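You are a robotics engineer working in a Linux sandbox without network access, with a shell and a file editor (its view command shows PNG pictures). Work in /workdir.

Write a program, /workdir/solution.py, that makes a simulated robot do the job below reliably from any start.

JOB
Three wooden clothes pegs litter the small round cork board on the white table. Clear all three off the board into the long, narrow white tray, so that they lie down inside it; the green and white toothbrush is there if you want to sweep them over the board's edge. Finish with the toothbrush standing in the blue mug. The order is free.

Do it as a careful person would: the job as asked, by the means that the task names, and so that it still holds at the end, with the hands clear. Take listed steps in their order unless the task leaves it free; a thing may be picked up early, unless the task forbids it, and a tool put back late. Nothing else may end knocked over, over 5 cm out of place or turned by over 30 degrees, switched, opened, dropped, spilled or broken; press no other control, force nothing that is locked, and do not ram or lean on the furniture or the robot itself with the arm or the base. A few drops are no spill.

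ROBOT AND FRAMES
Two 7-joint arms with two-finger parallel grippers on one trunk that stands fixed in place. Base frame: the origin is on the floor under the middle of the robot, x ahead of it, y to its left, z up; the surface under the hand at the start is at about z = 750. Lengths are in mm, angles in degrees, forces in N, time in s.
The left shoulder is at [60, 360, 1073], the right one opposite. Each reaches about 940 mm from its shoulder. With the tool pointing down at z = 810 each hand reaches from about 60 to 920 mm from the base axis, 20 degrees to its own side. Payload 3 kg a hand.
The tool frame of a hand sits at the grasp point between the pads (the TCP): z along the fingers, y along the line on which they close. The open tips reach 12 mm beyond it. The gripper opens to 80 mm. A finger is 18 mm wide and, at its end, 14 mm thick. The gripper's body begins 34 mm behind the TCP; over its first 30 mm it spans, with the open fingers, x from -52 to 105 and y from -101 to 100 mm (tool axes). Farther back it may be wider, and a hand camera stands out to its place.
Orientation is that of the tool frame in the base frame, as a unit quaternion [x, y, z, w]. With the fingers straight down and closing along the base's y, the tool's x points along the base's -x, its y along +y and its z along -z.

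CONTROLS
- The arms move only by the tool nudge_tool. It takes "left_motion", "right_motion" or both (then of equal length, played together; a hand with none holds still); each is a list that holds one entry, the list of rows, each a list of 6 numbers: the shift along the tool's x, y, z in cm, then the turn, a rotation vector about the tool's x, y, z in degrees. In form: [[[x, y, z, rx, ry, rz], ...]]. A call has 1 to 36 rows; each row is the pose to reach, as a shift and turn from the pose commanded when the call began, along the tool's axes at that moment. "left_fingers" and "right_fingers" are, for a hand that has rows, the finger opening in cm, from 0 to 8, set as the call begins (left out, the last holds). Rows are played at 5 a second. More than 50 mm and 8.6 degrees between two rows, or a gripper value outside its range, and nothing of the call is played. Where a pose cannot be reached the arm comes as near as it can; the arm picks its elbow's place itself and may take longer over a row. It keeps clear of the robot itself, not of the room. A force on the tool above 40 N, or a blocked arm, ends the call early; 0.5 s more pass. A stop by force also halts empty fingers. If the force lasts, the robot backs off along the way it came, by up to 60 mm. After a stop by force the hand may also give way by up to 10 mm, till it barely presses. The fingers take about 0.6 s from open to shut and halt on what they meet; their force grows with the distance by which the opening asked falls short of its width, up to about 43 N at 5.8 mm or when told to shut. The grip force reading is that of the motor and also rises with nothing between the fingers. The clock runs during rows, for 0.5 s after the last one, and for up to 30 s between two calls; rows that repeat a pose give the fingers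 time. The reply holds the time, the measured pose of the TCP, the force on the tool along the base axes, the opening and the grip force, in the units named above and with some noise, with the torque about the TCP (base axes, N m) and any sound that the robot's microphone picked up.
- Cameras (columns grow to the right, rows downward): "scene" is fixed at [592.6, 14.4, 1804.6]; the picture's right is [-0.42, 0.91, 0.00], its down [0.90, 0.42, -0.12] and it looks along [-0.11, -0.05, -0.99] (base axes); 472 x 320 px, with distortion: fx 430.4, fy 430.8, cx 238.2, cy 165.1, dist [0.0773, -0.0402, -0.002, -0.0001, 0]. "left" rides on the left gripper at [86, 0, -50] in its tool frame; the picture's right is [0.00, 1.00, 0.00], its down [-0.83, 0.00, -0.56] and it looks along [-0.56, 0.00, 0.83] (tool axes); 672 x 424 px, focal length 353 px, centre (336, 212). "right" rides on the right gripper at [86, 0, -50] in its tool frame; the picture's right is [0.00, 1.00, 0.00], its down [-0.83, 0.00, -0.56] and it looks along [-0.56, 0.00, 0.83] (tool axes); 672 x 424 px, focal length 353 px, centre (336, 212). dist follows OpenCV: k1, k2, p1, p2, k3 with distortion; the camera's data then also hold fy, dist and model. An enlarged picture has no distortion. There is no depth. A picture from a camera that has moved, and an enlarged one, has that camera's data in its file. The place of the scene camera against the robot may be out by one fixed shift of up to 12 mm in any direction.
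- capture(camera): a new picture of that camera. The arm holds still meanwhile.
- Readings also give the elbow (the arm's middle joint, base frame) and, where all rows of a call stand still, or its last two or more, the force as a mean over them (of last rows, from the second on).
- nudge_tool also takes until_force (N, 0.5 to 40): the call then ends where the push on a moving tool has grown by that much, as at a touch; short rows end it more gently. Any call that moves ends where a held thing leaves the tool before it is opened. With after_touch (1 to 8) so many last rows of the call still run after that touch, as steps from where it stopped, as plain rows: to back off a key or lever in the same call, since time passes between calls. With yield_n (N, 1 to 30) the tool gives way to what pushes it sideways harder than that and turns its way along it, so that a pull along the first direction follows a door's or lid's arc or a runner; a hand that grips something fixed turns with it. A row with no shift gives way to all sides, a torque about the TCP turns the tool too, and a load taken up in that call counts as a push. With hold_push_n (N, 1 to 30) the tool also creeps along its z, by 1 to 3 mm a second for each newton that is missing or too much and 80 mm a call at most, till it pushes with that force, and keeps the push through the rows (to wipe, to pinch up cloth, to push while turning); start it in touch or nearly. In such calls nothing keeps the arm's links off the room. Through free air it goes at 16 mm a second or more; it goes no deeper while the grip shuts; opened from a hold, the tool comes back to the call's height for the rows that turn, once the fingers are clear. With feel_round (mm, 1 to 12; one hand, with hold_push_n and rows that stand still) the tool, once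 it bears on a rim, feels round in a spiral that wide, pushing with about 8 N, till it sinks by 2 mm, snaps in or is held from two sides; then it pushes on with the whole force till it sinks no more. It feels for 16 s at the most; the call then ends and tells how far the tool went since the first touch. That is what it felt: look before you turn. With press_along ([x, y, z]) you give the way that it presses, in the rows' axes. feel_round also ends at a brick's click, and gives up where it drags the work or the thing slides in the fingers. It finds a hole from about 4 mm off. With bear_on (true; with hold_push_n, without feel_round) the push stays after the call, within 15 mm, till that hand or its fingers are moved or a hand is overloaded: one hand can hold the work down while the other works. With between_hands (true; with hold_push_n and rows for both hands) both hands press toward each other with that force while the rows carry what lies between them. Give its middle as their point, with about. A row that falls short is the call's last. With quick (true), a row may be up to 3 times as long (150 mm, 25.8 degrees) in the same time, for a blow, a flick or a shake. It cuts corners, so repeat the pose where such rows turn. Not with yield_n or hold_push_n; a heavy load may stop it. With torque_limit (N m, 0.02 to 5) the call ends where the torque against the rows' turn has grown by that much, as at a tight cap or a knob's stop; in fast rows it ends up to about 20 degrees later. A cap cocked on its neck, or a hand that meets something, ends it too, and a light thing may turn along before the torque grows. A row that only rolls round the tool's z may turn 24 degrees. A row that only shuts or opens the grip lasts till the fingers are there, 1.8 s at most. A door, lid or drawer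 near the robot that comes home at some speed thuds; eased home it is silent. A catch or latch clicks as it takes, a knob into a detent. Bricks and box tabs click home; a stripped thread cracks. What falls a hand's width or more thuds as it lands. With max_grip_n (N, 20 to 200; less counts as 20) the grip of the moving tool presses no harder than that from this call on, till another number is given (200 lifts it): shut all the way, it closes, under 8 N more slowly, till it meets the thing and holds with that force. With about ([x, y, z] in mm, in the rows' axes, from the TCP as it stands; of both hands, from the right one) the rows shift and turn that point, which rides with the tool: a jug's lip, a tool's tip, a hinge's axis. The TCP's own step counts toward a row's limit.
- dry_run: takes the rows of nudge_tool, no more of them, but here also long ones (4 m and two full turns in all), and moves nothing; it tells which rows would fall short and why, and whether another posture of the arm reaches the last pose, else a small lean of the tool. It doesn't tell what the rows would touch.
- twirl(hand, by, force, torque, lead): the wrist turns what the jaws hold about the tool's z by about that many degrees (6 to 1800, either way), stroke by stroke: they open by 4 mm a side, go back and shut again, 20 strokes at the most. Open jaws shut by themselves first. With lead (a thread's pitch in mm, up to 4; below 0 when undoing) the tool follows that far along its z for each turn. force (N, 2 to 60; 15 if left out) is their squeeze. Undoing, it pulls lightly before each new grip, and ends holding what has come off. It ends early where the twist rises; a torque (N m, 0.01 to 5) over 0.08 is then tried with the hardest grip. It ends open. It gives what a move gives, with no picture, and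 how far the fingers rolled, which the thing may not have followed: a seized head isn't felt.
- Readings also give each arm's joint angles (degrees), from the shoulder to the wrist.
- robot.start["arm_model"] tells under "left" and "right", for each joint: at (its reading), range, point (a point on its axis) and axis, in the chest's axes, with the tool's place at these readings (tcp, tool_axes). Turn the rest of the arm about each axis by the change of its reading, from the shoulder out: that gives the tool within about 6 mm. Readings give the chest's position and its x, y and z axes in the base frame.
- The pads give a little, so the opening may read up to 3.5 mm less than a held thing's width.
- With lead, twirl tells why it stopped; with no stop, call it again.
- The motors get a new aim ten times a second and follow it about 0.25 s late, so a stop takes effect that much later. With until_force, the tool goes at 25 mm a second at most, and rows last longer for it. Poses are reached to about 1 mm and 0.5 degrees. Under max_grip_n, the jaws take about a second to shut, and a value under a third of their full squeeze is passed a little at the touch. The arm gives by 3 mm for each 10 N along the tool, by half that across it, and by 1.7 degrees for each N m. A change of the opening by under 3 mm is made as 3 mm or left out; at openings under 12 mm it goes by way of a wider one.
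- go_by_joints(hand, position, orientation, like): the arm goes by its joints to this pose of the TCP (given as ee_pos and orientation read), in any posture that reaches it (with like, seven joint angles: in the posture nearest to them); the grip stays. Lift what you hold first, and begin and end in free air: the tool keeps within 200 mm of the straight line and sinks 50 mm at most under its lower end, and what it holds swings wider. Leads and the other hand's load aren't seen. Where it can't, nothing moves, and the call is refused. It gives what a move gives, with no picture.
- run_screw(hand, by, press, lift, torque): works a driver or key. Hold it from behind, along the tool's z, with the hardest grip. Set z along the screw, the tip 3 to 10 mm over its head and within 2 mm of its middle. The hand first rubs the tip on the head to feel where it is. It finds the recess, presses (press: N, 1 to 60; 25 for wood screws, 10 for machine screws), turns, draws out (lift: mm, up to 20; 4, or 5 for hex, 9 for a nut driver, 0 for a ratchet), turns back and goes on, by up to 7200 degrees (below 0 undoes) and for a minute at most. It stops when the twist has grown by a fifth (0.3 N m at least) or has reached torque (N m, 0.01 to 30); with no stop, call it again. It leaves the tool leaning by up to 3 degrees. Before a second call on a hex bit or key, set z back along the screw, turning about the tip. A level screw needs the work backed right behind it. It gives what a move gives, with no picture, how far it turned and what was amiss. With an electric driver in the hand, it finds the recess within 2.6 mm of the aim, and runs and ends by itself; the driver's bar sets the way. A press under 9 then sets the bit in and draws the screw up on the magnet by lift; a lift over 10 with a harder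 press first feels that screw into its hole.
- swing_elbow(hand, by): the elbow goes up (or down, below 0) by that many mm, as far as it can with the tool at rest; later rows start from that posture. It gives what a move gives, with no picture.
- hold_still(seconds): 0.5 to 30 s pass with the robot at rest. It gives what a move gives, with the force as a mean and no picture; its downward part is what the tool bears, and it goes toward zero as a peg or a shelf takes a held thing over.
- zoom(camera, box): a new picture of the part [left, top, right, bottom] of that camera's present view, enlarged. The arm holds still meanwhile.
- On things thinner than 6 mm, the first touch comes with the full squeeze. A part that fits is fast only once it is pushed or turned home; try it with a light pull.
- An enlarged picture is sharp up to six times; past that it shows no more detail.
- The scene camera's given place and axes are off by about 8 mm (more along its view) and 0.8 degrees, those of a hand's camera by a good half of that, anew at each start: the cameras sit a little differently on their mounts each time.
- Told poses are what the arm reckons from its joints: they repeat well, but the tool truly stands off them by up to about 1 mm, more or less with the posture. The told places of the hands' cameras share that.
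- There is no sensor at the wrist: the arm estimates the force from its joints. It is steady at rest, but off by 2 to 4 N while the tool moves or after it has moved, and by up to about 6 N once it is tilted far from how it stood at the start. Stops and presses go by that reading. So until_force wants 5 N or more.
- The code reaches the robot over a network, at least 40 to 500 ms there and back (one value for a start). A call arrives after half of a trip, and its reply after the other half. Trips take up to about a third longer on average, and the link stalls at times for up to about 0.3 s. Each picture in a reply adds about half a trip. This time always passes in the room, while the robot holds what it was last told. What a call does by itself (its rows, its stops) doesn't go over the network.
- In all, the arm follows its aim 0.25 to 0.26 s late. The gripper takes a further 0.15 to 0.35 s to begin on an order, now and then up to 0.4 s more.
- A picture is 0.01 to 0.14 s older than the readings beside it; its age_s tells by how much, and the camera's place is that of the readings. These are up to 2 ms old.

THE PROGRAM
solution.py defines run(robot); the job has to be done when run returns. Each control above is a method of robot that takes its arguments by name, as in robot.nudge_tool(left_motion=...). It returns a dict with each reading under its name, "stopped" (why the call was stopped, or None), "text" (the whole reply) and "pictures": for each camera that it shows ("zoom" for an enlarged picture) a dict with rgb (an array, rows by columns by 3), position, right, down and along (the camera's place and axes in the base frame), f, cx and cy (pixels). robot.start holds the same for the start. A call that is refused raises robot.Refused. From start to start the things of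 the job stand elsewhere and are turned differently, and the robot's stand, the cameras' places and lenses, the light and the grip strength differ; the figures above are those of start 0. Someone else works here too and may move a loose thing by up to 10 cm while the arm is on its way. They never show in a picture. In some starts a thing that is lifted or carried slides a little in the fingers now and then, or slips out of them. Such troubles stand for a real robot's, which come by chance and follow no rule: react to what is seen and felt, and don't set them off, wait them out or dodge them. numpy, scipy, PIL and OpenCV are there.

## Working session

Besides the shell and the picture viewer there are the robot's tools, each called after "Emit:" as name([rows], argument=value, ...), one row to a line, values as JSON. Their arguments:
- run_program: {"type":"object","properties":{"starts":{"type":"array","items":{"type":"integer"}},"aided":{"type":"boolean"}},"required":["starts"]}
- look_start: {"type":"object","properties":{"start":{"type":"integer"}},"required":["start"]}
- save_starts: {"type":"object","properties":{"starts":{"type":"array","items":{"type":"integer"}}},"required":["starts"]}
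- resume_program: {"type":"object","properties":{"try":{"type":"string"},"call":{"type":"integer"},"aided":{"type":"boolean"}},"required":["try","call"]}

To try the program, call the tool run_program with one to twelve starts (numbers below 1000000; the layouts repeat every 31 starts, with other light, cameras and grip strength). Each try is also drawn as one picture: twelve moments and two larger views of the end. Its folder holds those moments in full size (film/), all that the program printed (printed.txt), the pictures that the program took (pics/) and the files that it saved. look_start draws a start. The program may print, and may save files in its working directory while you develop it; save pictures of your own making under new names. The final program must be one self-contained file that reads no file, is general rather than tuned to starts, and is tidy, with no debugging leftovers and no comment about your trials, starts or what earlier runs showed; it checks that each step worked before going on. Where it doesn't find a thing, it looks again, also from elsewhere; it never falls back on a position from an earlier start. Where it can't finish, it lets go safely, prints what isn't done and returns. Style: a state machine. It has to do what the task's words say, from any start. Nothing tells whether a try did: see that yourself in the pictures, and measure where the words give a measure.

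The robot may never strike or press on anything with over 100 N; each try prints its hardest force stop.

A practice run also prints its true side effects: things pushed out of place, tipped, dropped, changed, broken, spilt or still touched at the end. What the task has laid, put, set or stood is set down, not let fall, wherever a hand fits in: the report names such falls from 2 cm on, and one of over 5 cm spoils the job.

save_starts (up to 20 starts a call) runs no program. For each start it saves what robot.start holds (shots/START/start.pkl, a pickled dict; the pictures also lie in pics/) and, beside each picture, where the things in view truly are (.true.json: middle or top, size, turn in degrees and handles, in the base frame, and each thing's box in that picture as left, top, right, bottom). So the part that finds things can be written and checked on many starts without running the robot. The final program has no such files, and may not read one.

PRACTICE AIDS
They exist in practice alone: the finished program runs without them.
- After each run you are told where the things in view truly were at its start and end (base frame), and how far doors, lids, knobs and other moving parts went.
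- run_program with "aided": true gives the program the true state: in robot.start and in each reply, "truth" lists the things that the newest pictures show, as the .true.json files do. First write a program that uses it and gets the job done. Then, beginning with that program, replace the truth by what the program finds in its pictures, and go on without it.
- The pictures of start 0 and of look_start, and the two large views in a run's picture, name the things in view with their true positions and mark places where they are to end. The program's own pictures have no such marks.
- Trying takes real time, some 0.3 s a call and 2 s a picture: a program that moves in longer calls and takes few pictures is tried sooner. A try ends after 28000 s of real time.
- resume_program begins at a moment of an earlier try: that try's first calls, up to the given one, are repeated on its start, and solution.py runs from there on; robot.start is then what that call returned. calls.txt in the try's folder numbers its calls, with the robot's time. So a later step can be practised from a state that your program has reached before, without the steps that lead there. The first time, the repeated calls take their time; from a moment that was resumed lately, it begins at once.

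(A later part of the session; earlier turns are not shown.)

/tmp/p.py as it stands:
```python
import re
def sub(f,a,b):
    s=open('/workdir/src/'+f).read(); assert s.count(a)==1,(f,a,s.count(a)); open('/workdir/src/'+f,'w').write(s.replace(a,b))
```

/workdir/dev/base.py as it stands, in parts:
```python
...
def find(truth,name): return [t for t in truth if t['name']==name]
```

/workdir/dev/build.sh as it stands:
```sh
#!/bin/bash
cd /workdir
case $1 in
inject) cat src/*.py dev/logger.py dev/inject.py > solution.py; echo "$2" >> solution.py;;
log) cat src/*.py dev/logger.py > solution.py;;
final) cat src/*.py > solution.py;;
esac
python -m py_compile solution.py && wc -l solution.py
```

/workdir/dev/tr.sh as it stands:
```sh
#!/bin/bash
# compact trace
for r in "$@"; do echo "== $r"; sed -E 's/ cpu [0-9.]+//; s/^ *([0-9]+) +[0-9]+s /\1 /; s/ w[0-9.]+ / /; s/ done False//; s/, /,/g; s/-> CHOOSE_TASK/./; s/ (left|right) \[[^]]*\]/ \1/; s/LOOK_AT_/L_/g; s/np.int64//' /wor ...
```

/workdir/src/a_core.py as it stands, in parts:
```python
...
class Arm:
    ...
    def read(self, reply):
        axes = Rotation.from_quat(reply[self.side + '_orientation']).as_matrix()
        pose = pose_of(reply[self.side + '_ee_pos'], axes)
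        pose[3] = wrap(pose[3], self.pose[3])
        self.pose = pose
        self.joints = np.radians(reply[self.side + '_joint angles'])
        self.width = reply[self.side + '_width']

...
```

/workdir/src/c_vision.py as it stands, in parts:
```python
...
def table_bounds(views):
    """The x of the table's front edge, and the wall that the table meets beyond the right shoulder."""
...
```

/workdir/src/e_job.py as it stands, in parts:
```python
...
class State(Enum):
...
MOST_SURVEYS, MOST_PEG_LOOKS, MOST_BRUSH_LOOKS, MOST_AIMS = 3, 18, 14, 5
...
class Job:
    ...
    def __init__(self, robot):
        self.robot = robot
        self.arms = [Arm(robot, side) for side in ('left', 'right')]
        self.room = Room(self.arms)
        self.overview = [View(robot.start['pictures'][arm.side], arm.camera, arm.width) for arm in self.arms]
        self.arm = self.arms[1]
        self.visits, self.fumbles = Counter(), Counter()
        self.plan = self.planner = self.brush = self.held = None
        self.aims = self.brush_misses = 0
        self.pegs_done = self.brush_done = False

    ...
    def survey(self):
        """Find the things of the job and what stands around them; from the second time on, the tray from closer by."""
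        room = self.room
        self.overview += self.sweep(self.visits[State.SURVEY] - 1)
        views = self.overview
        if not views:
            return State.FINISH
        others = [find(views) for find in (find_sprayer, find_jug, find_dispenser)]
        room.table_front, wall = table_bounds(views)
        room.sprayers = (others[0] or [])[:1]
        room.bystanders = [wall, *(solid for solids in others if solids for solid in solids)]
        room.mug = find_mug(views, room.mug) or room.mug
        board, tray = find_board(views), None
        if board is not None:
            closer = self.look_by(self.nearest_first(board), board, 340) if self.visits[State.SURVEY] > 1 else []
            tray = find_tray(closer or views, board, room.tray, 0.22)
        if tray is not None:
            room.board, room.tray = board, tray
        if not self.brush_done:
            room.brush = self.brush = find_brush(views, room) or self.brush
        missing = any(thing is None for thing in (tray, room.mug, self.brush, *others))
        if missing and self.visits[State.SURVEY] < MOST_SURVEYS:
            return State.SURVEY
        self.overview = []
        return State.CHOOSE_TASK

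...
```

Emit:
run_program(starts=[200,201,202,203,204,205,206,207,208,209,210,211])

```text
start 200: the program ran to its end; ended at 204 s after 121 calls; force stops 0; side effects: none; picture: runs/025_start200/film.png
truly, at the start (base frame, mm): clothes peg middle [666.0, -25.0, 784.0], turned 92.0 degrees; drip tray middle [640.0, 61.0, 761.0], turned 93.0 degrees; clothes peg middle [611.0, -26.0, 784.0], turned 92.0 degrees; clothes peg middle [639.0, -25.0, 784.0], turned 92.0 degrees; old toothbrush middle [455.0, -310.0, 758.0], turned -112.0 degrees; mug middle [662.0, -219.0, 797.0], turned -143.0 degrees; spray bottle trigger middle [618.0, -358.0, 975.0], turned to -0.0 degrees (shut 0.0, open 20.0); spray bottle middle [653.0, -370.0, 885.0], turned -20.0 degrees; measuring jug middle [657.0, -525.0, 822.0], turned -90.0 degrees; coaster middle [633.0, -28.0, 776.0], turned 91.0 degrees; dispenser plug middle [770.0, -625.0, 930.0], turned 180.0 degrees
truly, at the end (base frame, mm): clothes peg middle [657.0, 78.0, 758.0], turned 96.0 degrees; drip tray middle [640.0, 63.0, 761.0], turned 93.0 degrees; clothes peg middle [624.0, 87.0, 758.0], turned 94.0 degrees; clothes peg middle [642.0, 85.0, 758.0], turned 94.0 degrees; old toothbrush middle [658.0, -199.0, 838.0], turned 151.0 degrees; mug middle [662.0, -219.0, 797.0], turned -143.0 degrees; spray bottle trigger middle [618.0, -358.0, 975.0], turned to -0.0 degrees (shut 0.0, open 20.0); spray bottle middle [653.0, -370.0, 885.0], turned -20.0 degrees; blue cold water paddle middle [850.0, 348.0, 950.0], turned to -0.0 degrees (shut 0.0, open 20.0); measuring jug middle [657.0, -525.0, 822.0], turned -90.0 degrees
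truly, parts that move: spray bottle trigger turns from 0 (shut) to 20 (open) degrees: -0 at the start, -0 to -0 on the way, -0 at the end; red hot water paddle turns from 0 (shut) to 20 (open) degrees: -0 at the start, -0 to -0 on the way, -0 at the end; blue cold water paddle turns from 0 (shut) to 20 (open) degrees: -0 at the start, -0 to -0 on the way, -0 at the end

start 201: the program ran to its end; ended at 297 s after 175 calls; force stops 0; side effects: none; picture: runs/025_start201/film.png
truly, at the start (base frame, mm): clothes peg middle [576.0, 294.0, 784.0], turned -91.0 degrees; drip tray middle [599.0, 207.0, 761.0], turned -90.0 degrees; clothes peg middle [632.0, 294.0, 784.0], turned -91.0 degrees; clothes peg middle [604.0, 294.0, 784.0], turned -91.0 degrees; old toothbrush middle [684.0, -28.0, 758.0], turned -14.0 degrees; mug middle [734.0, 96.0, 797.0], turned 19.0 degrees; spray bottle trigger middle [630.0, -199.0, 975.0], turned to -0.0 degrees (shut 0.0, open 20.0); spray bottle middle [665.0, -211.0, 885.0], turned -20.0 degrees; coaster middle [610.0, 296.0, 776.0], turned -91.0 degrees; red hot water paddle middle [904.0, 450.0, 950.0], turned to -0.0 degrees (shut 0.0, open 20.0); blue cold water paddle middle [900.0, 348.0, 950.0], turned to -0.0 degrees (shut 0.0, open 20.0); dry dropping middle [761.0, 328.0, 752.0], turned -35.0 degrees; measuring jug middle [670.0, -367.0, 822.0], turned -90.0 degrees
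truly, at the end (base frame, mm): clothes peg middle [588.0, 193.0, 758.0], turned -90.0 degrees; drip tray middle [599.0, 207.0, 761.0], turned -90.0 degrees; clothes peg middle [618.0, 185.0, 758.0], turned -90.0 degrees; clothes peg middle [602.0, 181.0, 758.0], turned -90.0 degrees; old toothbrush middle [721.0, 70.0, 838.0], turned -75.0 degrees; mug middle [734.0, 96.0, 797.0], turned 19.0 degrees; spray bottle trigger middle [630.0, -199.0, 975.0], turned to -0.0 degrees (shut 0.0, open 20.0); spray bottle middle [665.0, -211.0, 885.0], turned -20.0 degrees; measuring jug middle [670.0, -367.0, 822.0], turned -90.0 degrees; coaster middle [610.0, 296.0, 776.0], turned -91.0 degrees
truly, parts that move: spray bottle trigger turns from 0 (shut) to 20 (open) degrees: -0 at the start, -0 to -0 on the way, -0 at the end; red hot water paddle turns from 0 (shut) to 20 (open) degrees: -0 at the start, -0 to -0 on the way, -0 at the end; blue cold water paddle turns from 0 (shut) to 20 (open) degrees: -0 at the start, -0 to -0 on the way, -0 at the end

start 202: the program ran to its end; ended at 307 s after 148 calls; force stops 0; side effects: none; picture: runs/025_start202/film.png
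truly, at the start (base frame, mm): clothes peg middle [714.0, 74.0, 784.0], turned 132.0 degrees; drip tray middle [638.0, 122.0, 761.0], turned 133.0 degrees; clothes peg middle [672.0, 36.0, 784.0], turned 132.0 degrees; clothes peg middle [693.0, 55.0, 784.0], turned 132.0 degrees; old toothbrush middle [338.0, -333.0, 758.0], turned -78.0 degrees; mug middle [655.0, -351.0, 797.0], turned -175.0 degrees; spray bottle trigger middle [478.0, -358.0, 975.0], turned to -0.0 degrees (shut 0.0, open 20.0); spray bottle middle [513.0, -370.0, 885.0], turned -20.0 degrees; coaster middle [690.0, 49.0, 776.0], turned 132.0 degrees; measuring jug middle [517.0, -525.0, 822.0], turned -90.0 degrees; dispenser plug middle [770.0, -625.0, 930.0], turned 180.0 degrees; dry dropping middle [711.0, 328.0, 752.0], turned -35.0 degrees; red hot water paddle middle [854.0, 450.0, 950.0], turned to -0.0 degrees (shut 0.0, open 20.0)
truly, at the end (base frame, mm): clothes peg middle [637.0, 142.0, 758.0], turned 135.0 degrees; drip tray middle [638.0, 122.0, 761.0], turned 133.0 degrees; clothes peg middle [611.0, 124.0, 758.0], turned 133.0 degrees; clothes peg middle [619.0, 139.0, 758.0], turned 133.0 degrees; old toothbrush middle [663.0, -332.0, 838.0], turned 120.0 degrees; mug middle [655.0, -351.0, 797.0], turned -175.0 degrees; spray bottle trigger middle [478.0, -358.0, 975.0], turned to -0.0 degrees (shut 0.0, open 20.0); spray bottle middle [513.0, -370.0, 885.0], turned -20.0 degrees; measuring jug middle [517.0, -525.0, 822.0], turned -90.0 degrees
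truly, parts that move: spray bottle trigger turns from 0 (shut) to 20 (open) degrees: -0 at the start, -0 to -0 on the way, -0 at the end; red hot water paddle turns from 0 (shut) to 20 (open) degrees: -0 at the start, -0 to -0 on the way, -0 at the end; blue cold water paddle turns from 0 (shut) to 20 (open) degrees: -0 at the start, -0 to -0 on the way, -0 at the end

start 203: the program ran to its end; ended at 258 s after 129 calls; force stops 0; side effects: none; picture: runs/025_start203/film.png
truly, at the start (base frame, mm): clothes peg middle [578.0, -144.0, 784.0], turned 45.0 degrees; drip tray middle [623.0, -67.0, 761.0], turned 46.0 degrees; clothes peg middle [539.0, -105.0, 784.0], turned 45.0 degrees; clothes peg middle [559.0, -124.0, 784.0], turned 45.0 degrees; old toothbrush middle [372.0, -289.0, 758.0], turned -28.0 degrees; mug middle [701.0, 99.0, 797.0], turned 6.0 degrees; spray bottle trigger middle [580.0, -289.0, 975.0], turned to -0.0 degrees (shut 0.0, open 20.0); spray bottle middle [615.0, -301.0, 885.0], turned -20.0 degrees; measuring jug middle [620.0, -456.0, 822.0], turned -90.0 degrees; dispenser plug middle [770.0, -625.0, 930.0], turned 180.0 degrees; coaster middle [553.0, -122.0, 776.0], turned 44.0 degrees; blue cold water paddle middle [850.0, 348.0, 950.0], turned to -0.0 degrees (shut 0.0, open 20.0)
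truly, at the end (base frame, mm): clothes peg middle [643.0, -66.0, 758.0], turned 47.0 degrees; drip tray middle [623.0, -66.0, 761.0], turned 46.0 degrees; clothes peg middle [627.0, -38.0, 758.0], turned 45.0 degrees; clothes peg middle [638.0, -50.0, 758.0], turned 45.0 degrees; old toothbrush middle [684.0, 117.0, 838.0], turned 87.0 degrees; mug middle [701.0, 99.0, 797.0], turned 6.0 degrees; spray bottle trigger middle [580.0, -289.0, 975.0], turned to -0.0 degrees (shut 0.0, open 20.0); spray bottle middle [615.0, -301.0, 885.0], turned -20.0 degrees; measuring jug middle [620.0, -456.0, 822.0], turned -90.0 degrees; blue cold water paddle middle [850.0, 348.0, 950.0], turned to -0.0 degrees (shut 0.0, open 20.0)
truly, parts that move: spray bottle trigger turns from 0 (shut) to 20 (open) degrees: -0 at the start, -0 to -0 on the way, -0 at the end; blue cold water paddle turns from 0 (shut) to 20 (open) degrees: -0 at the start, -0 to -0 on the way, -0 at the end; red hot water paddle turns from 0 (shut) to 20 (open) degrees: -0 at the start, -0 to -0 on the way, -0 at the end

start 204: the program ran to its end; ended at 281 s after 158 calls; force stops 0; side effects: none; picture: runs/025_start204/film.png
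truly, at the start (base frame, mm): clothes peg middle [471.0, 102.0, 784.0], turned -18.0 degrees; drip tray middle [561.0, 98.0, 761.0], turned -17.0 degrees; clothes peg middle [488.0, 156.0, 784.0], turned -18.0 degrees; clothes peg middle [480.0, 129.0, 784.0], turned -18.0 degrees; old toothbrush middle [532.0, -237.0, 758.0], turned -168.0 degrees; mug middle [708.0, -188.0, 797.0], turned -90.0 degrees; spray bottle trigger middle [608.0, -358.0, 975.0], turned to -0.0 degrees (shut 0.0, open 20.0); blue cold water paddle middle [800.0, 348.0, 950.0], turned to -0.0 degrees (shut 0.0, open 20.0); coaster middle [479.0, 135.0, 776.0], turned -18.0 degrees; spray bottle middle [643.0, -370.0, 885.0], turned -20.0 degrees; dry dropping middle [661.0, 328.0, 752.0], turned -35.0 degrees; red hot water paddle middle [804.0, 450.0, 950.0], turned to -0.0 degrees (shut 0.0, open 20.0)
truly, at the end (base frame, mm): clothes peg middle [571.0, 82.0, 758.0], turned -15.0 degrees; drip tray middle [561.0, 98.0, 761.0], turned -17.0 degrees; clothes peg middle [588.0, 109.0, 758.0], turned -16.0 degrees; clothes peg middle [586.0, 93.0, 758.0], turned -15.0 degrees; old toothbrush middle [707.0, -190.0, 837.0], turned -90.0 degrees; mug middle [708.0, -188.0, 797.0], turned -90.0 degrees; spray bottle trigger middle [608.0, -358.0, 975.0], turned to -0.0 degrees (shut 0.0, open 20.0); spray bottle middle [643.0, -370.0, 885.0], turned -20.0 degrees; blue cold water paddle middle [800.0, 348.0, 950.0], turned to -0.0 degrees (shut 0.0, open 20.0); red hot water paddle middle [804.0, 450.0, 950.0], turned to -0.0 degrees (shut 0.0, open 20.0); measuring jug middle [648.0, -525.0, 822.0], turned -90.0 degrees; dispenser plug middle [720.0, -625.0, 930.0], turned 180.0 degrees
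truly, parts that move: spray bottle trigger turns from 0 (shut) to 20 (open) degrees: -0 at the start, -0 to -0 on the way, -0 at the end; blue cold water paddle turns from 0 (shut) to 20 (open) degrees: -0 at the start, -0 to -0 on the way, -0 at the end; red hot water paddle turns from 0 (shut) to 20 (open) degrees: -0 at the start, -0 to -0 on the way, -0 at the end

start 205: the program ran to its end; ended at 265 s after 143 calls; force stops 0; side effects: none; picture: runs/025_start205/film.png
truly, at the start (base frame, mm): clothes peg middle [652.0, 327.0, 784.0], turned -94.0 degrees; drip tray middle [669.0, 239.0, 761.0], turned -93.0 degrees; clothes peg middle [708.0, 323.0, 784.0], turned -94.0 degrees; clothes peg middle [680.0, 325.0, 784.0], turned -94.0 degrees; old toothbrush middle [590.0, 48.0, 758.0], turned -27.0 degrees; mug middle [730.0, 31.0, 797.0], turned -90.0 degrees; spray bottle trigger middle [630.0, -139.0, 975.0], turned to -0.0 degrees (shut 0.0, open 20.0); spray bottle middle [665.0, -151.0, 885.0], turned -20.0 degrees; coaster middle [686.0, 327.0, 776.0], turned -94.0 degrees
truly, at the end (base frame, mm): clothes peg middle [663.0, 212.0, 758.0], turned -91.0 degrees; drip tray middle [672.0, 238.0, 761.0], turned -92.0 degrees; clothes peg middle [694.0, 215.0, 758.0], turned -93.0 degrees; clothes peg middle [679.0, 215.0, 758.0], turned -93.0 degrees; old toothbrush middle [738.0, 31.0, 838.0], turned -71.0 degrees; mug middle [730.0, 31.0, 797.0], turned -90.0 degrees; spray bottle trigger middle [630.0, -139.0, 975.0], turned to -0.0 degrees (shut 0.0, open 20.0); measuring jug middle [670.0, -306.0, 822.0], turned -90.0 degrees; spray bottle middle [665.0, -151.0, 885.0], turned -20.0 degrees
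truly, parts that move: spray bottle trigger turns from 0 (shut) to 20 (open) degrees: -0 at the start, -0 to -0 on the way, -0 at the end; blue cold water paddle turns from 0 (shut) to 20 (open) degrees: -0 at the start, -0 to -0 on the way, -0 at the end; red hot water paddle turns from 0 (shut) to 20 (open) degrees: -0 at the start, -0 to -0 on the way, -0 at the end

start 206: the program ran to its end; ended at 212 s after 121 calls; force stops 0; side effects: none; picture: runs/025_start206/film.png
truly, at the start (base frame, mm): clothes peg middle [587.0, 88.0, 784.0], turned 52.0 degrees; drip tray middle [621.0, 171.0, 761.0], turned 53.0 degrees; clothes peg middle [543.0, 123.0, 784.0], turned 52.0 degrees; clothes peg middle [565.0, 106.0, 784.0], turned 52.0 degrees; old toothbrush middle [420.0, 48.0, 758.0], turned 145.0 degrees; mug middle [691.0, -145.0, 797.0], turned -6.0 degrees; spray bottle trigger middle [630.0, -245.0, 975.0], turned to -0.0 degrees (shut 0.0, open 20.0); spray bottle middle [665.0, -257.0, 885.0], turned -20.0 degrees; measuring jug middle [670.0, -412.0, 822.0], turned -90.0 degrees; coaster middle [559.0, 107.0, 776.0], turned 52.0 degrees
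truly, at the end (base frame, mm): clothes peg middle [646.0, 180.0, 758.0], turned 55.0 degrees; drip tray middle [622.0, 171.0, 761.0], turned 53.0 degrees; clothes peg middle [623.0, 203.0, 758.0], turned 54.0 degrees; clothes peg middle [634.0, 188.0, 758.0], turned 54.0 degrees; old toothbrush middle [659.0, -157.0, 837.0], turned -136.0 degrees; mug middle [691.0, -145.0, 797.0], turned -6.0 degrees; spray bottle trigger middle [630.0, -245.0, 975.0], turned to -0.0 degrees (shut 0.0, open 20.0); spray bottle middle [665.0, -257.0, 885.0], turned -20.0 degrees; measuring jug middle [670.0, -412.0, 822.0], turned -90.0 degrees
truly, parts that move: spray bottle trigger turns from 0 (shut) to 20 (open) degrees: -0 at the start, -0 to -0 on the way, -0 at the end; blue cold water paddle turns from 0 (shut) to 20 (open) degrees: -0 at the start, -0 to -0 on the way, -0 at the end; red hot water paddle turns from 0 (shut) to 20 (open) degrees: -0 at the start, -0 to -0 on the way, -0 at the end

start 207: the program ran to its end; ended at 211 s after 120 calls; force stops 0; side effects: none; picture: runs/025_start207/film.png
truly, at the start (base frame, mm): clothes peg middle [668.0, 150.0, 784.0], turned 162.0 degrees; drip tray middle [578.0, 155.0, 761.0], turned 163.0 degrees; clothes peg middle [650.0, 97.0, 784.0], turned 162.0 degrees; clothes peg middle [659.0, 124.0, 784.0], turned 162.0 degrees; old toothbrush middle [409.0, -174.0, 758.0], turned 110.0 degrees; mug middle [689.0, -46.0, 797.0], turned 103.0 degrees; spray bottle middle [537.0, -370.0, 885.0], turned -20.0 degrees; coaster middle [659.0, 118.0, 776.0], turned 161.0 degrees; blue cold water paddle middle [850.0, 348.0, 950.0], turned to -0.0 degrees (shut 0.0, open 20.0)
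truly, at the end (base frame, mm): clothes peg middle [568.0, 175.0, 758.0], turned 163.0 degrees; drip tray middle [577.0, 156.0, 761.0], turned 162.0 degrees; clothes peg middle [550.0, 146.0, 758.0], turned 164.0 degrees; clothes peg middle [556.0, 163.0, 758.0], turned 163.0 degrees; old toothbrush middle [698.0, -43.0, 837.0], turned 75.0 degrees; mug middle [689.0, -46.0, 797.0], turned 103.0 degrees; spray bottle trigger middle [502.0, -358.0, 975.0], turned to -0.0 degrees (shut 0.0, open 20.0); spray bottle middle [537.0, -370.0, 885.0], turned -20.0 degrees; measuring jug middle [542.0, -525.0, 822.0], turned -90.0 degrees
truly, parts that move: blue cold water paddle turns from 0 (shut) to 20 (open) degrees: -0 at the start, -0 to -0 on the way, -0 at the end; red hot water paddle turns from 0 (shut) to 20 (open) degrees: -0 at the start, -0 to -0 on the way, -0 at the end; spray bottle trigger turns from 0 (shut) to 20 (open) degrees: -0 at the start, -0 to -0 on the way, -0 at the end

start 208: the program ran to its end; ended at 179 s after 119 calls; force stops 0; side effects: none; picture: runs/025_start208/film.png
truly, at the start (base frame, mm): clothes peg middle [434.0, 186.0, 784.0], turned -91.0 degrees; drip tray middle [457.0, 100.0, 761.0], turned -90.0 degrees; clothes peg middle [490.0, 186.0, 784.0], turned -91.0 degrees; clothes peg middle [462.0, 186.0, 784.0], turned -91.0 degrees; old toothbrush middle [420.0, -110.0, 758.0], turned 56.0 degrees; mug middle [624.0, 40.0, 797.0], turned -104.0 degrees; spray bottle trigger middle [489.0, -308.0, 975.0], turned to -0.0 degrees (shut 0.0, open 20.0); spray bottle middle [524.0, -320.0, 885.0], turned -20.0 degrees; coaster middle [468.0, 188.0, 776.0], turned -91.0 degrees; measuring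 jug middle [528.0, -475.0, 822.0], turned -90.0 degrees; blue cold water paddle middle [900.0, 398.0, 950.0], turned to -0.0 degrees (shut 0.0, open 20.0)
truly, at the end (base frame, mm): clothes peg middle [444.0, 84.0, 758.0], turned -90.0 degrees; drip tray middle [457.0, 100.0, 761.0], turned -90.0 degrees; clothes peg middle [477.0, 76.0, 758.0], turned -90.0 degrees; clothes peg middle [460.0, 76.0, 758.0], turned -90.0 degrees; old toothbrush middle [628.0, 38.0, 838.0], turned -92.0 degrees; mug middle [624.0, 40.0, 797.0], turned -104.0 degrees; spray bottle trigger middle [489.0, -308.0, 975.0], turned to -0.0 degrees (shut 0.0, open 20.0); spray bottle middle [524.0, -320.0, 885.0], turned -20.0 degrees; measuring jug middle [528.0, -475.0, 822.0], turned -90.0 degrees; coaster middle [468.0, 188.0, 776.0], turned -91.0 degrees
truly, parts that move: spray bottle trigger turns from 0 (shut) to 20 (open) degrees: -0 at the start, -0 to -0 on the way, -0 at the end; blue cold water paddle turns from 0 (shut) to 20 (open) degrees: -0 at the start, -0 to -0 on the way, -0 at the end

start 209: the program ran to its end; ended at 187 s after 119 calls; force stops 0; side effects: none; picture: runs/025_start209/film.png
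truly, at the start (base frame, mm): clothes peg middle [476.0, 305.0, 784.0], turned -91.0 degrees; drip tray middle [499.0, 218.0, 761.0], turned -90.0 degrees; clothes peg middle [532.0, 304.0, 784.0], turned -91.0 degrees; clothes peg middle [504.0, 304.0, 784.0], turned -91.0 degrees; old toothbrush middle [294.0, 129.0, 758.0], turned -60.0 degrees; mug middle [614.0, 130.0, 797.0], turned 70.0 degrees; spray bottle trigger middle [530.0, -190.0, 975.0], turned to -0.0 degrees (shut 0.0, open 20.0); spray bottle middle [565.0, -202.0, 885.0], turned -20.0 degrees; coaster middle [510.0, 306.0, 776.0], turned -91.0 degrees
truly, at the end (base frame, mm): clothes peg middle [489.0, 199.0, 758.0], turned -90.0 degrees; drip tray middle [499.0, 219.0, 761.0], turned -90.0 degrees; clothes peg middle [518.0, 194.0, 758.0], turned -90.0 degrees; clothes peg middle [503.0, 190.0, 758.0], turned -89.0 degrees; old toothbrush middle [612.0, 93.0, 838.0], turned -75.0 degrees; mug middle [614.0, 130.0, 797.0], turned 70.0 degrees; spray bottle trigger middle [530.0, -190.0, 975.0], turned to -0.0 degrees (shut 0.0, open 20.0); spray bottle middle [565.0, -202.0, 885.0], turned -20.0 degrees; measuring jug middle [570.0, -357.0, 822.0], turned -90.0 degrees; coaster middle [510.0, 307.0, 776.0], turned -91.0 degrees; dispenser plug middle [720.0, -625.0, 930.0], turned 180.0 degrees
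truly, parts that move: spray bottle trigger turns from 0 (shut) to 20 (open) degrees: -0 at the start, -0 to -0 on the way, -0 at the end; blue cold water paddle turns from 0 (shut) to 20 (open) degrees: -0 at the start, -0 to -0 on the way, -0 at the end; red hot water paddle turns from 0 (shut) to 20 (open) degrees: -0 at the start, -0 to -0 on the way, -0 at the end

start 210: the program ran to its end; ended at 186 s after 119 calls; force stops 0; side effects: none; picture: runs/025_start210/film.png
truly, at the start (base frame, mm): clothes peg middle [568.0, 128.0, 784.0], turned -3.0 degrees; drip tray middle [655.0, 147.0, 761.0], turned -2.0 degrees; clothes peg middle [571.0, 184.0, 784.0], turned -3.0 degrees; clothes peg middle [569.0, 156.0, 784.0], turned -3.0 degrees; old toothbrush middle [406.0, -4.0, 758.0], turned -111.0 degrees; mug middle [708.0, 40.0, 797.0], turned 178.0 degrees; spray bottle trigger middle [630.0, -260.0, 975.0], turned to -0.0 degrees (shut 0.0, open 20.0); spray bottle middle [665.0, -272.0, 885.0], turned -20.0 degrees; coaster middle [567.0, 162.0, 776.0], turned -3.0 degrees; measuring jug middle [670.0, -427.0, 822.0], turned -90.0 degrees
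truly, at the end (base frame, mm): clothes peg middle [668.0, 130.0, 758.0], turned 0.0 degrees; drip tray middle [656.0, 146.0, 761.0], turned -2.0 degrees; clothes peg middle [686.0, 163.0, 758.0], turned -2.0 degrees; clothes peg middle [681.0, 146.0, 758.0], turned -2.0 degrees; old toothbrush middle [729.0, 19.0, 838.0], turned -73.0 degrees; mug middle [708.0, 40.0, 797.0], turned 178.0 degrees; spray bottle trigger middle [630.0, -260.0, 975.0], turned to -0.0 degrees (shut 0.0, open 20.0); spray bottle middle [665.0, -272.0, 885.0], turned -20.0 degrees; measuring jug middle [670.0, -427.0, 822.0], turned -90.0 degrees; coaster middle [568.0, 162.0, 776.0], turned -3.0 degrees
truly, parts that move: spray bottle trigger turns from 0 (shut) to 20 (open) degrees: -0 at the start, -0 to -0 on the way, -0 at the end; blue cold water paddle turns from 0 (shut) to 20 (open) degrees: -0 at the start, -0 to -0 on the way, -0 at the end; red hot water paddle turns from 0 (shut) to 20 (open) degrees: -0 at the start, -0 to -0 on the way, -0 at the end

start 211: the program ran to its end; ended at 295 s after 175 calls; force stops 0; side effects: none; picture: runs/025_start211/film.png
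truly, at the start (base frame, mm): clothes peg middle [574.0, 159.0, 784.0], turned 68.0 degrees; drip tray middle [585.0, 248.0, 761.0], turned 69.0 degrees; clothes peg middle [522.0, 180.0, 784.0], turned 68.0 degrees; clothes peg middle [548.0, 169.0, 784.0], turned 68.0 degrees; old toothbrush middle [512.0, -65.0, 758.0], turned -109.0 degrees; mug middle [621.0, -181.0, 797.0], turned -102.0 degrees; spray bottle trigger middle [644.0, -308.0, 975.0], turned to -0.0 degrees (shut 0.0, open 20.0); coaster middle [542.0, 169.0, 776.0], turned 68.0 degrees; spray bottle middle [679.0, -320.0, 885.0], turned -20.0 degrees; blue cold water paddle middle [850.0, 398.0, 950.0], turned to -0.0 degrees (shut 0.0, open 20.0)
truly, at the end (base frame, mm): clothes peg middle [603.0, 257.0, 758.0], turned 71.0 degrees; drip tray middle [585.0, 248.0, 761.0], turned 69.0 degrees; clothes peg middle [575.0, 276.0, 758.0], turned 69.0 degrees; clothes peg middle [592.0, 269.0, 758.0], turned 70.0 degrees; old toothbrush middle [644.0, -171.0, 838.0], turned -28.0 degrees; mug middle [621.0, -181.0, 797.0], turned -102.0 degrees; spray bottle trigger middle [644.0, -308.0, 975.0], turned to -0.0 degrees (shut 0.0, open 20.0); spray bottle middle [679.0, -320.0, 885.0], turned -20.0 degrees; measuring jug middle [683.0, -475.0, 822.0], turned -90.0 degrees; blue cold water paddle middle [850.0, 398.0, 950.0], turned to -0.0 degrees (shut 0.0, open 20.0); coaster middle [542.0, 169.0, 776.0], turned 68.0 degrees; dispenser plug middle [770.0, -575.0, 930.0], turned 180.0 degrees
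truly, parts that move: spray bottle trigger turns from 0 (shut) to 20 (open) degrees: -0 at the start, -0 to -0 on the way, -0 at the end; blue cold water paddle turns from 0 (shut) to 20 (open) degrees: -0 at the start, -0 to -0 on the way, -0 at the end; red hot water paddle turns from 0 (shut) to 20 (open) degrees: -0 at the start, -0 to -0 on the way, -0 at the end
```

```bash
cd /workdir && for s in 201 202 203 204 205 211; do N=30 dev/tr.sh 025_start$s | grep -v "L_PEGS -> PICK_PEG"; done; grep -c "SURVEY ->" runs/025_*/trace.txt | tr '\n' ' '
```

```text
== 025_start201
78 L_PEGS . left tray [599,207,270] 0[22,19,758,0,0] 0[14,-10,758,-1,0] 0[26,3,758,0,0]
84 L_BRUSH -> CHOOSE_GRASP left brush [685,-29,754,-14,0]
90 CHOOSE_GRASP -> PICK_BRUSH right plan_shift ([622,-13,763,166,0,0],[-65,0,8],38,[0,0])
101 LAY_BRUSH . right brush [463,-40,755,0,0]
107 L_BRUSH -> CHOOSE_GRASP left brush [462,-40,754,0,0]
115 CHOOSE_GRASP -> PICK_BRUSH left plan_brush ([486,-40,766,0,28,0],[24,0,11],38,[0,0])
  !! call 125 L_MUG stopped in row 4 (left hand): the held thing left the tool; the commanded pose is now the measured one [546.0,-2.4,833.1] [1.2,1.0,-0.6] 0.0
128 CHECK_MUG . left brush [524,4,754,-15,0]
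134 L_PEGS . left tray [598,207,271] 0[22,19,758,0,0] 0[26,4,758,0,0] 0[14,-10,758,-1,0]
140 L_BRUSH -> CHOOSE_GRASP left brush [492,-19,754,-8,0]
146 CHOOSE_GRASP -> PICK_BRUSH left plan_brush ([516,-22,766,-8,28,0],[24,0,11],38,[0,0])
155 L_MUG -> CARRY_BRUSH left mug [717,90,19] held [15,0,24,-35]
168 CHECK_MUG . left brush [718,74,841,-91,73] done True
== 025_start202
83 L_PEGS . left tray [639,120,134] 0[20,19,758,-1,0] 0[26,2,758,0,0] 0[16,-13,758,1,0]
90 L_BRUSH -> CHOOSE_GRASP right brush [339,-334,754,-78,0]
97 CHOOSE_GRASP -> PICK_BRUSH right plan_shift ([330,-292,766,102,47,0],[-42,0,11],38,[0,0])
107 LAY_BRUSH . right brush [440,-1,755,0,0]
113 L_BRUSH -> CHOOSE_GRASP right brush [440,-1,754,0,0]
119 CHOOSE_GRASP -> PICK_BRUSH right plan_brush ([464,-1,766,0,28,0],[24,0,11],38,[0,0])
128 L_MUG -> CARRY_BRUSH right mug [674,-350,185] held [16,0,21,-28]
141 CHECK_MUG . right brush [662,-338,836,149,67] done True
== 025_start203
84 L_PEGS . right tray [623,-65,46] 0[22,17,758,-1,0] 0[21,2,758,-1,0] 0[14,-13,758,1,0]
91 L_BRUSH -> CHOOSE_GRASP right brush [371,-289,754,-28,0]
98 CHOOSE_GRASP -> PICK_BRUSH right plan_brush ([392,-300,766,-28,28,0],[24,0,11],38,[0,0])
108 L_MUG -> CARRY_BRUSH right mug [682,96,6] held [16,0,21,-28]
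121 CHECK_MUG . left brush [681,114,828,121,69] done True
== 025_start204
78 L_PEGS . left tray [562,98,344] 0[22,18,758,0,0] 0[25,3,758,1,0] 0[14,-12,758,2,0]
84 L_BRUSH -> CHOOSE_GRASP right brush [533,-237,754,192,0]
91 CHOOSE_GRASP -> PICK_BRUSH left plan_brush ([509,-242,766,-168,28,0],[24,0,11],38,[0,0])
  !! call 103 L_MUG stopped in row 11 (left hand): the held thing left the tool; the commanded pose is now the measured one [586.4,-166.2,878.6] [0.5,-0.8,-1.2] 0.0
106 CHECK_MUG . right brush [574,-175,754,235,0]
113 L_PEGS . left tray [562,98,344] 0[22,18,758,0,0] 0[25,3,758,1,0] 0[14,-12,758,2,0]
120 L_BRUSH -> CHOOSE_GRASP right brush [574,-174,754,235,0]
127 CHOOSE_GRASP -> PICK_BRUSH left plan_brush ([560,-194,766,-125,28,0],[24,0,11],38,[0,0])
137 L_MUG -> CARRY_BRUSH left mug [708,-170,270] held [16,0,21,-28]
150 CHECK_MUG . right brush [703,-187,841,-111,67] done True
== 025_start205
80 L_PEGS . left tray [672,237,268] 0[26,-7,758,2,0] 0[22,9,758,0,0] 0[21,24,758,-1,0]
86 L_BRUSH -> CHOOSE_GRASP left brush [593,47,754,-27,0]
92 CHOOSE_GRASP -> PICK_BRUSH left plan_shift ([584,51,763,-27,0,0],[-10,0,9],38,[0,0])
102 LAY_BRUSH . left brush [462,0,755,0,0]
108 L_BRUSH -> CHOOSE_GRASP left brush [462,1,754,1,0]
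114 CHOOSE_GRASP -> PICK_BRUSH left plan_brush ([486,1,766,1,28,0],[24,0,11],38,[0,0])
123 L_MUG -> CARRY_BRUSH left mug [731,48,271] held [16,0,21,-28]
136 CHECK_MUG . left brush [736,32,836,-97,68] done True
== 025_start211
78 L_PEGS . left tray [585,249,70] 0[15,-14,758,1,0] 0[23,19,758,0,0] 0[23,2,758,0,0]
84 L_BRUSH -> CHOOSE_GRASP right brush [512,-63,754,251,0]
91 CHOOSE_GRASP -> PICK_BRUSH right plan_shift ([515,-53,763,71,0,0],[-10,0,8],38,[0,0])
101 LAY_BRUSH . right brush [410,-40,755,0,0]
107 L_BRUSH -> CHOOSE_GRASP right brush [412,-37,754,0,0]
113 CHOOSE_GRASP -> PICK_BRUSH right plan_brush ([436,-37,766,0,28,0],[24,0,11],38,[0,0])
  !! call 123 L_MUG stopped in row 4 (right hand): the held thing left the tool; the commanded pose is now the measured one [490.3,-46.1,849.4] [0.5,-0.9,-0.4] 0.0
126 CHECK_MUG . right brush [373,-31,754,175,0]
132 L_PEGS . left tray [585,249,70] 0[15,-14,758,2,0] 0[23,19,758,0,0] 0[22,1,758,0,0]
139 L_BRUSH -> CHOOSE_GRASP right brush [446,-37,754,356,0]
146 CHOOSE_GRASP -> PICK_BRUSH right plan_brush ([470,-38,766,-4,28,0],[24,0,11],38,[0,0])
155 L_MUG -> CARRY_BRUSH right mug [626,-162,259] held [16,0,21,-28]
168 CHECK_MUG . right brush [640,-168,837,-45,69] done True
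runs/025_start200/trace.txt:1 runs/025_start201/trace.txt:1 runs/025_start202/trace.txt:1 runs/025_start203/trace.txt:1 runs/025_start204/trace.txt:1 runs/025_start205/trace.txt:1 runs/025_start206/trace.txt:1 runs/025_start207/trace.txt:1 runs/025_start208/trace.txt:1 runs/025_start209/trace.txt:1 runs/025_start210/trace.txt:1 runs/025_start211/trace.txt:1 
```

```bash
cd /workdir && cat > /tmp/e10.py <<'EOF'
exec(open('/tmp/p.py').read())
sub('e_job.py','''        others = [find(views) for find in (find_sprayer, find_jug, find_dispenser)]
        room.table_front, wall = table_bounds(views)
        room.sprayers = (others[0] or [])[:1]
        room.bystanders = [wall, *(solid for solids in others if solids for solid in solids)]
''','''        self.others = {find: find(views) or known for find, known in self.others.items()}
        room.table_front, wall = table_bounds(views)
        room.sprayers, room.bystanders = self.others[find_sprayer][:1], sum(self.others.values(), [wall])
''')
sub('e_job.py','''        missing = any(thing is None for thing in (tray, room.mug, self.brush, *others))
        if missing and self.visits[State.SURVEY] < MOST_SURVEYS:
''','''        if not all((tray, room.mug, self.brush, *self.others.values())) and self.visits[State.SURVEY] < MOST_SURVEYS:
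''')
sub('e_job.py','''        self.arm = self.arms[1]
''','''        self.others = {find_sprayer: [], find_jug: [], find_dispenser: []}
        self.arm = self.arms[1]
''')
EOF
python /tmp/e10.py && dev/build.sh log && awk 'length>120 {print FILENAME": "FNR}' src/*.py
```

```text
1944 solution.py
```

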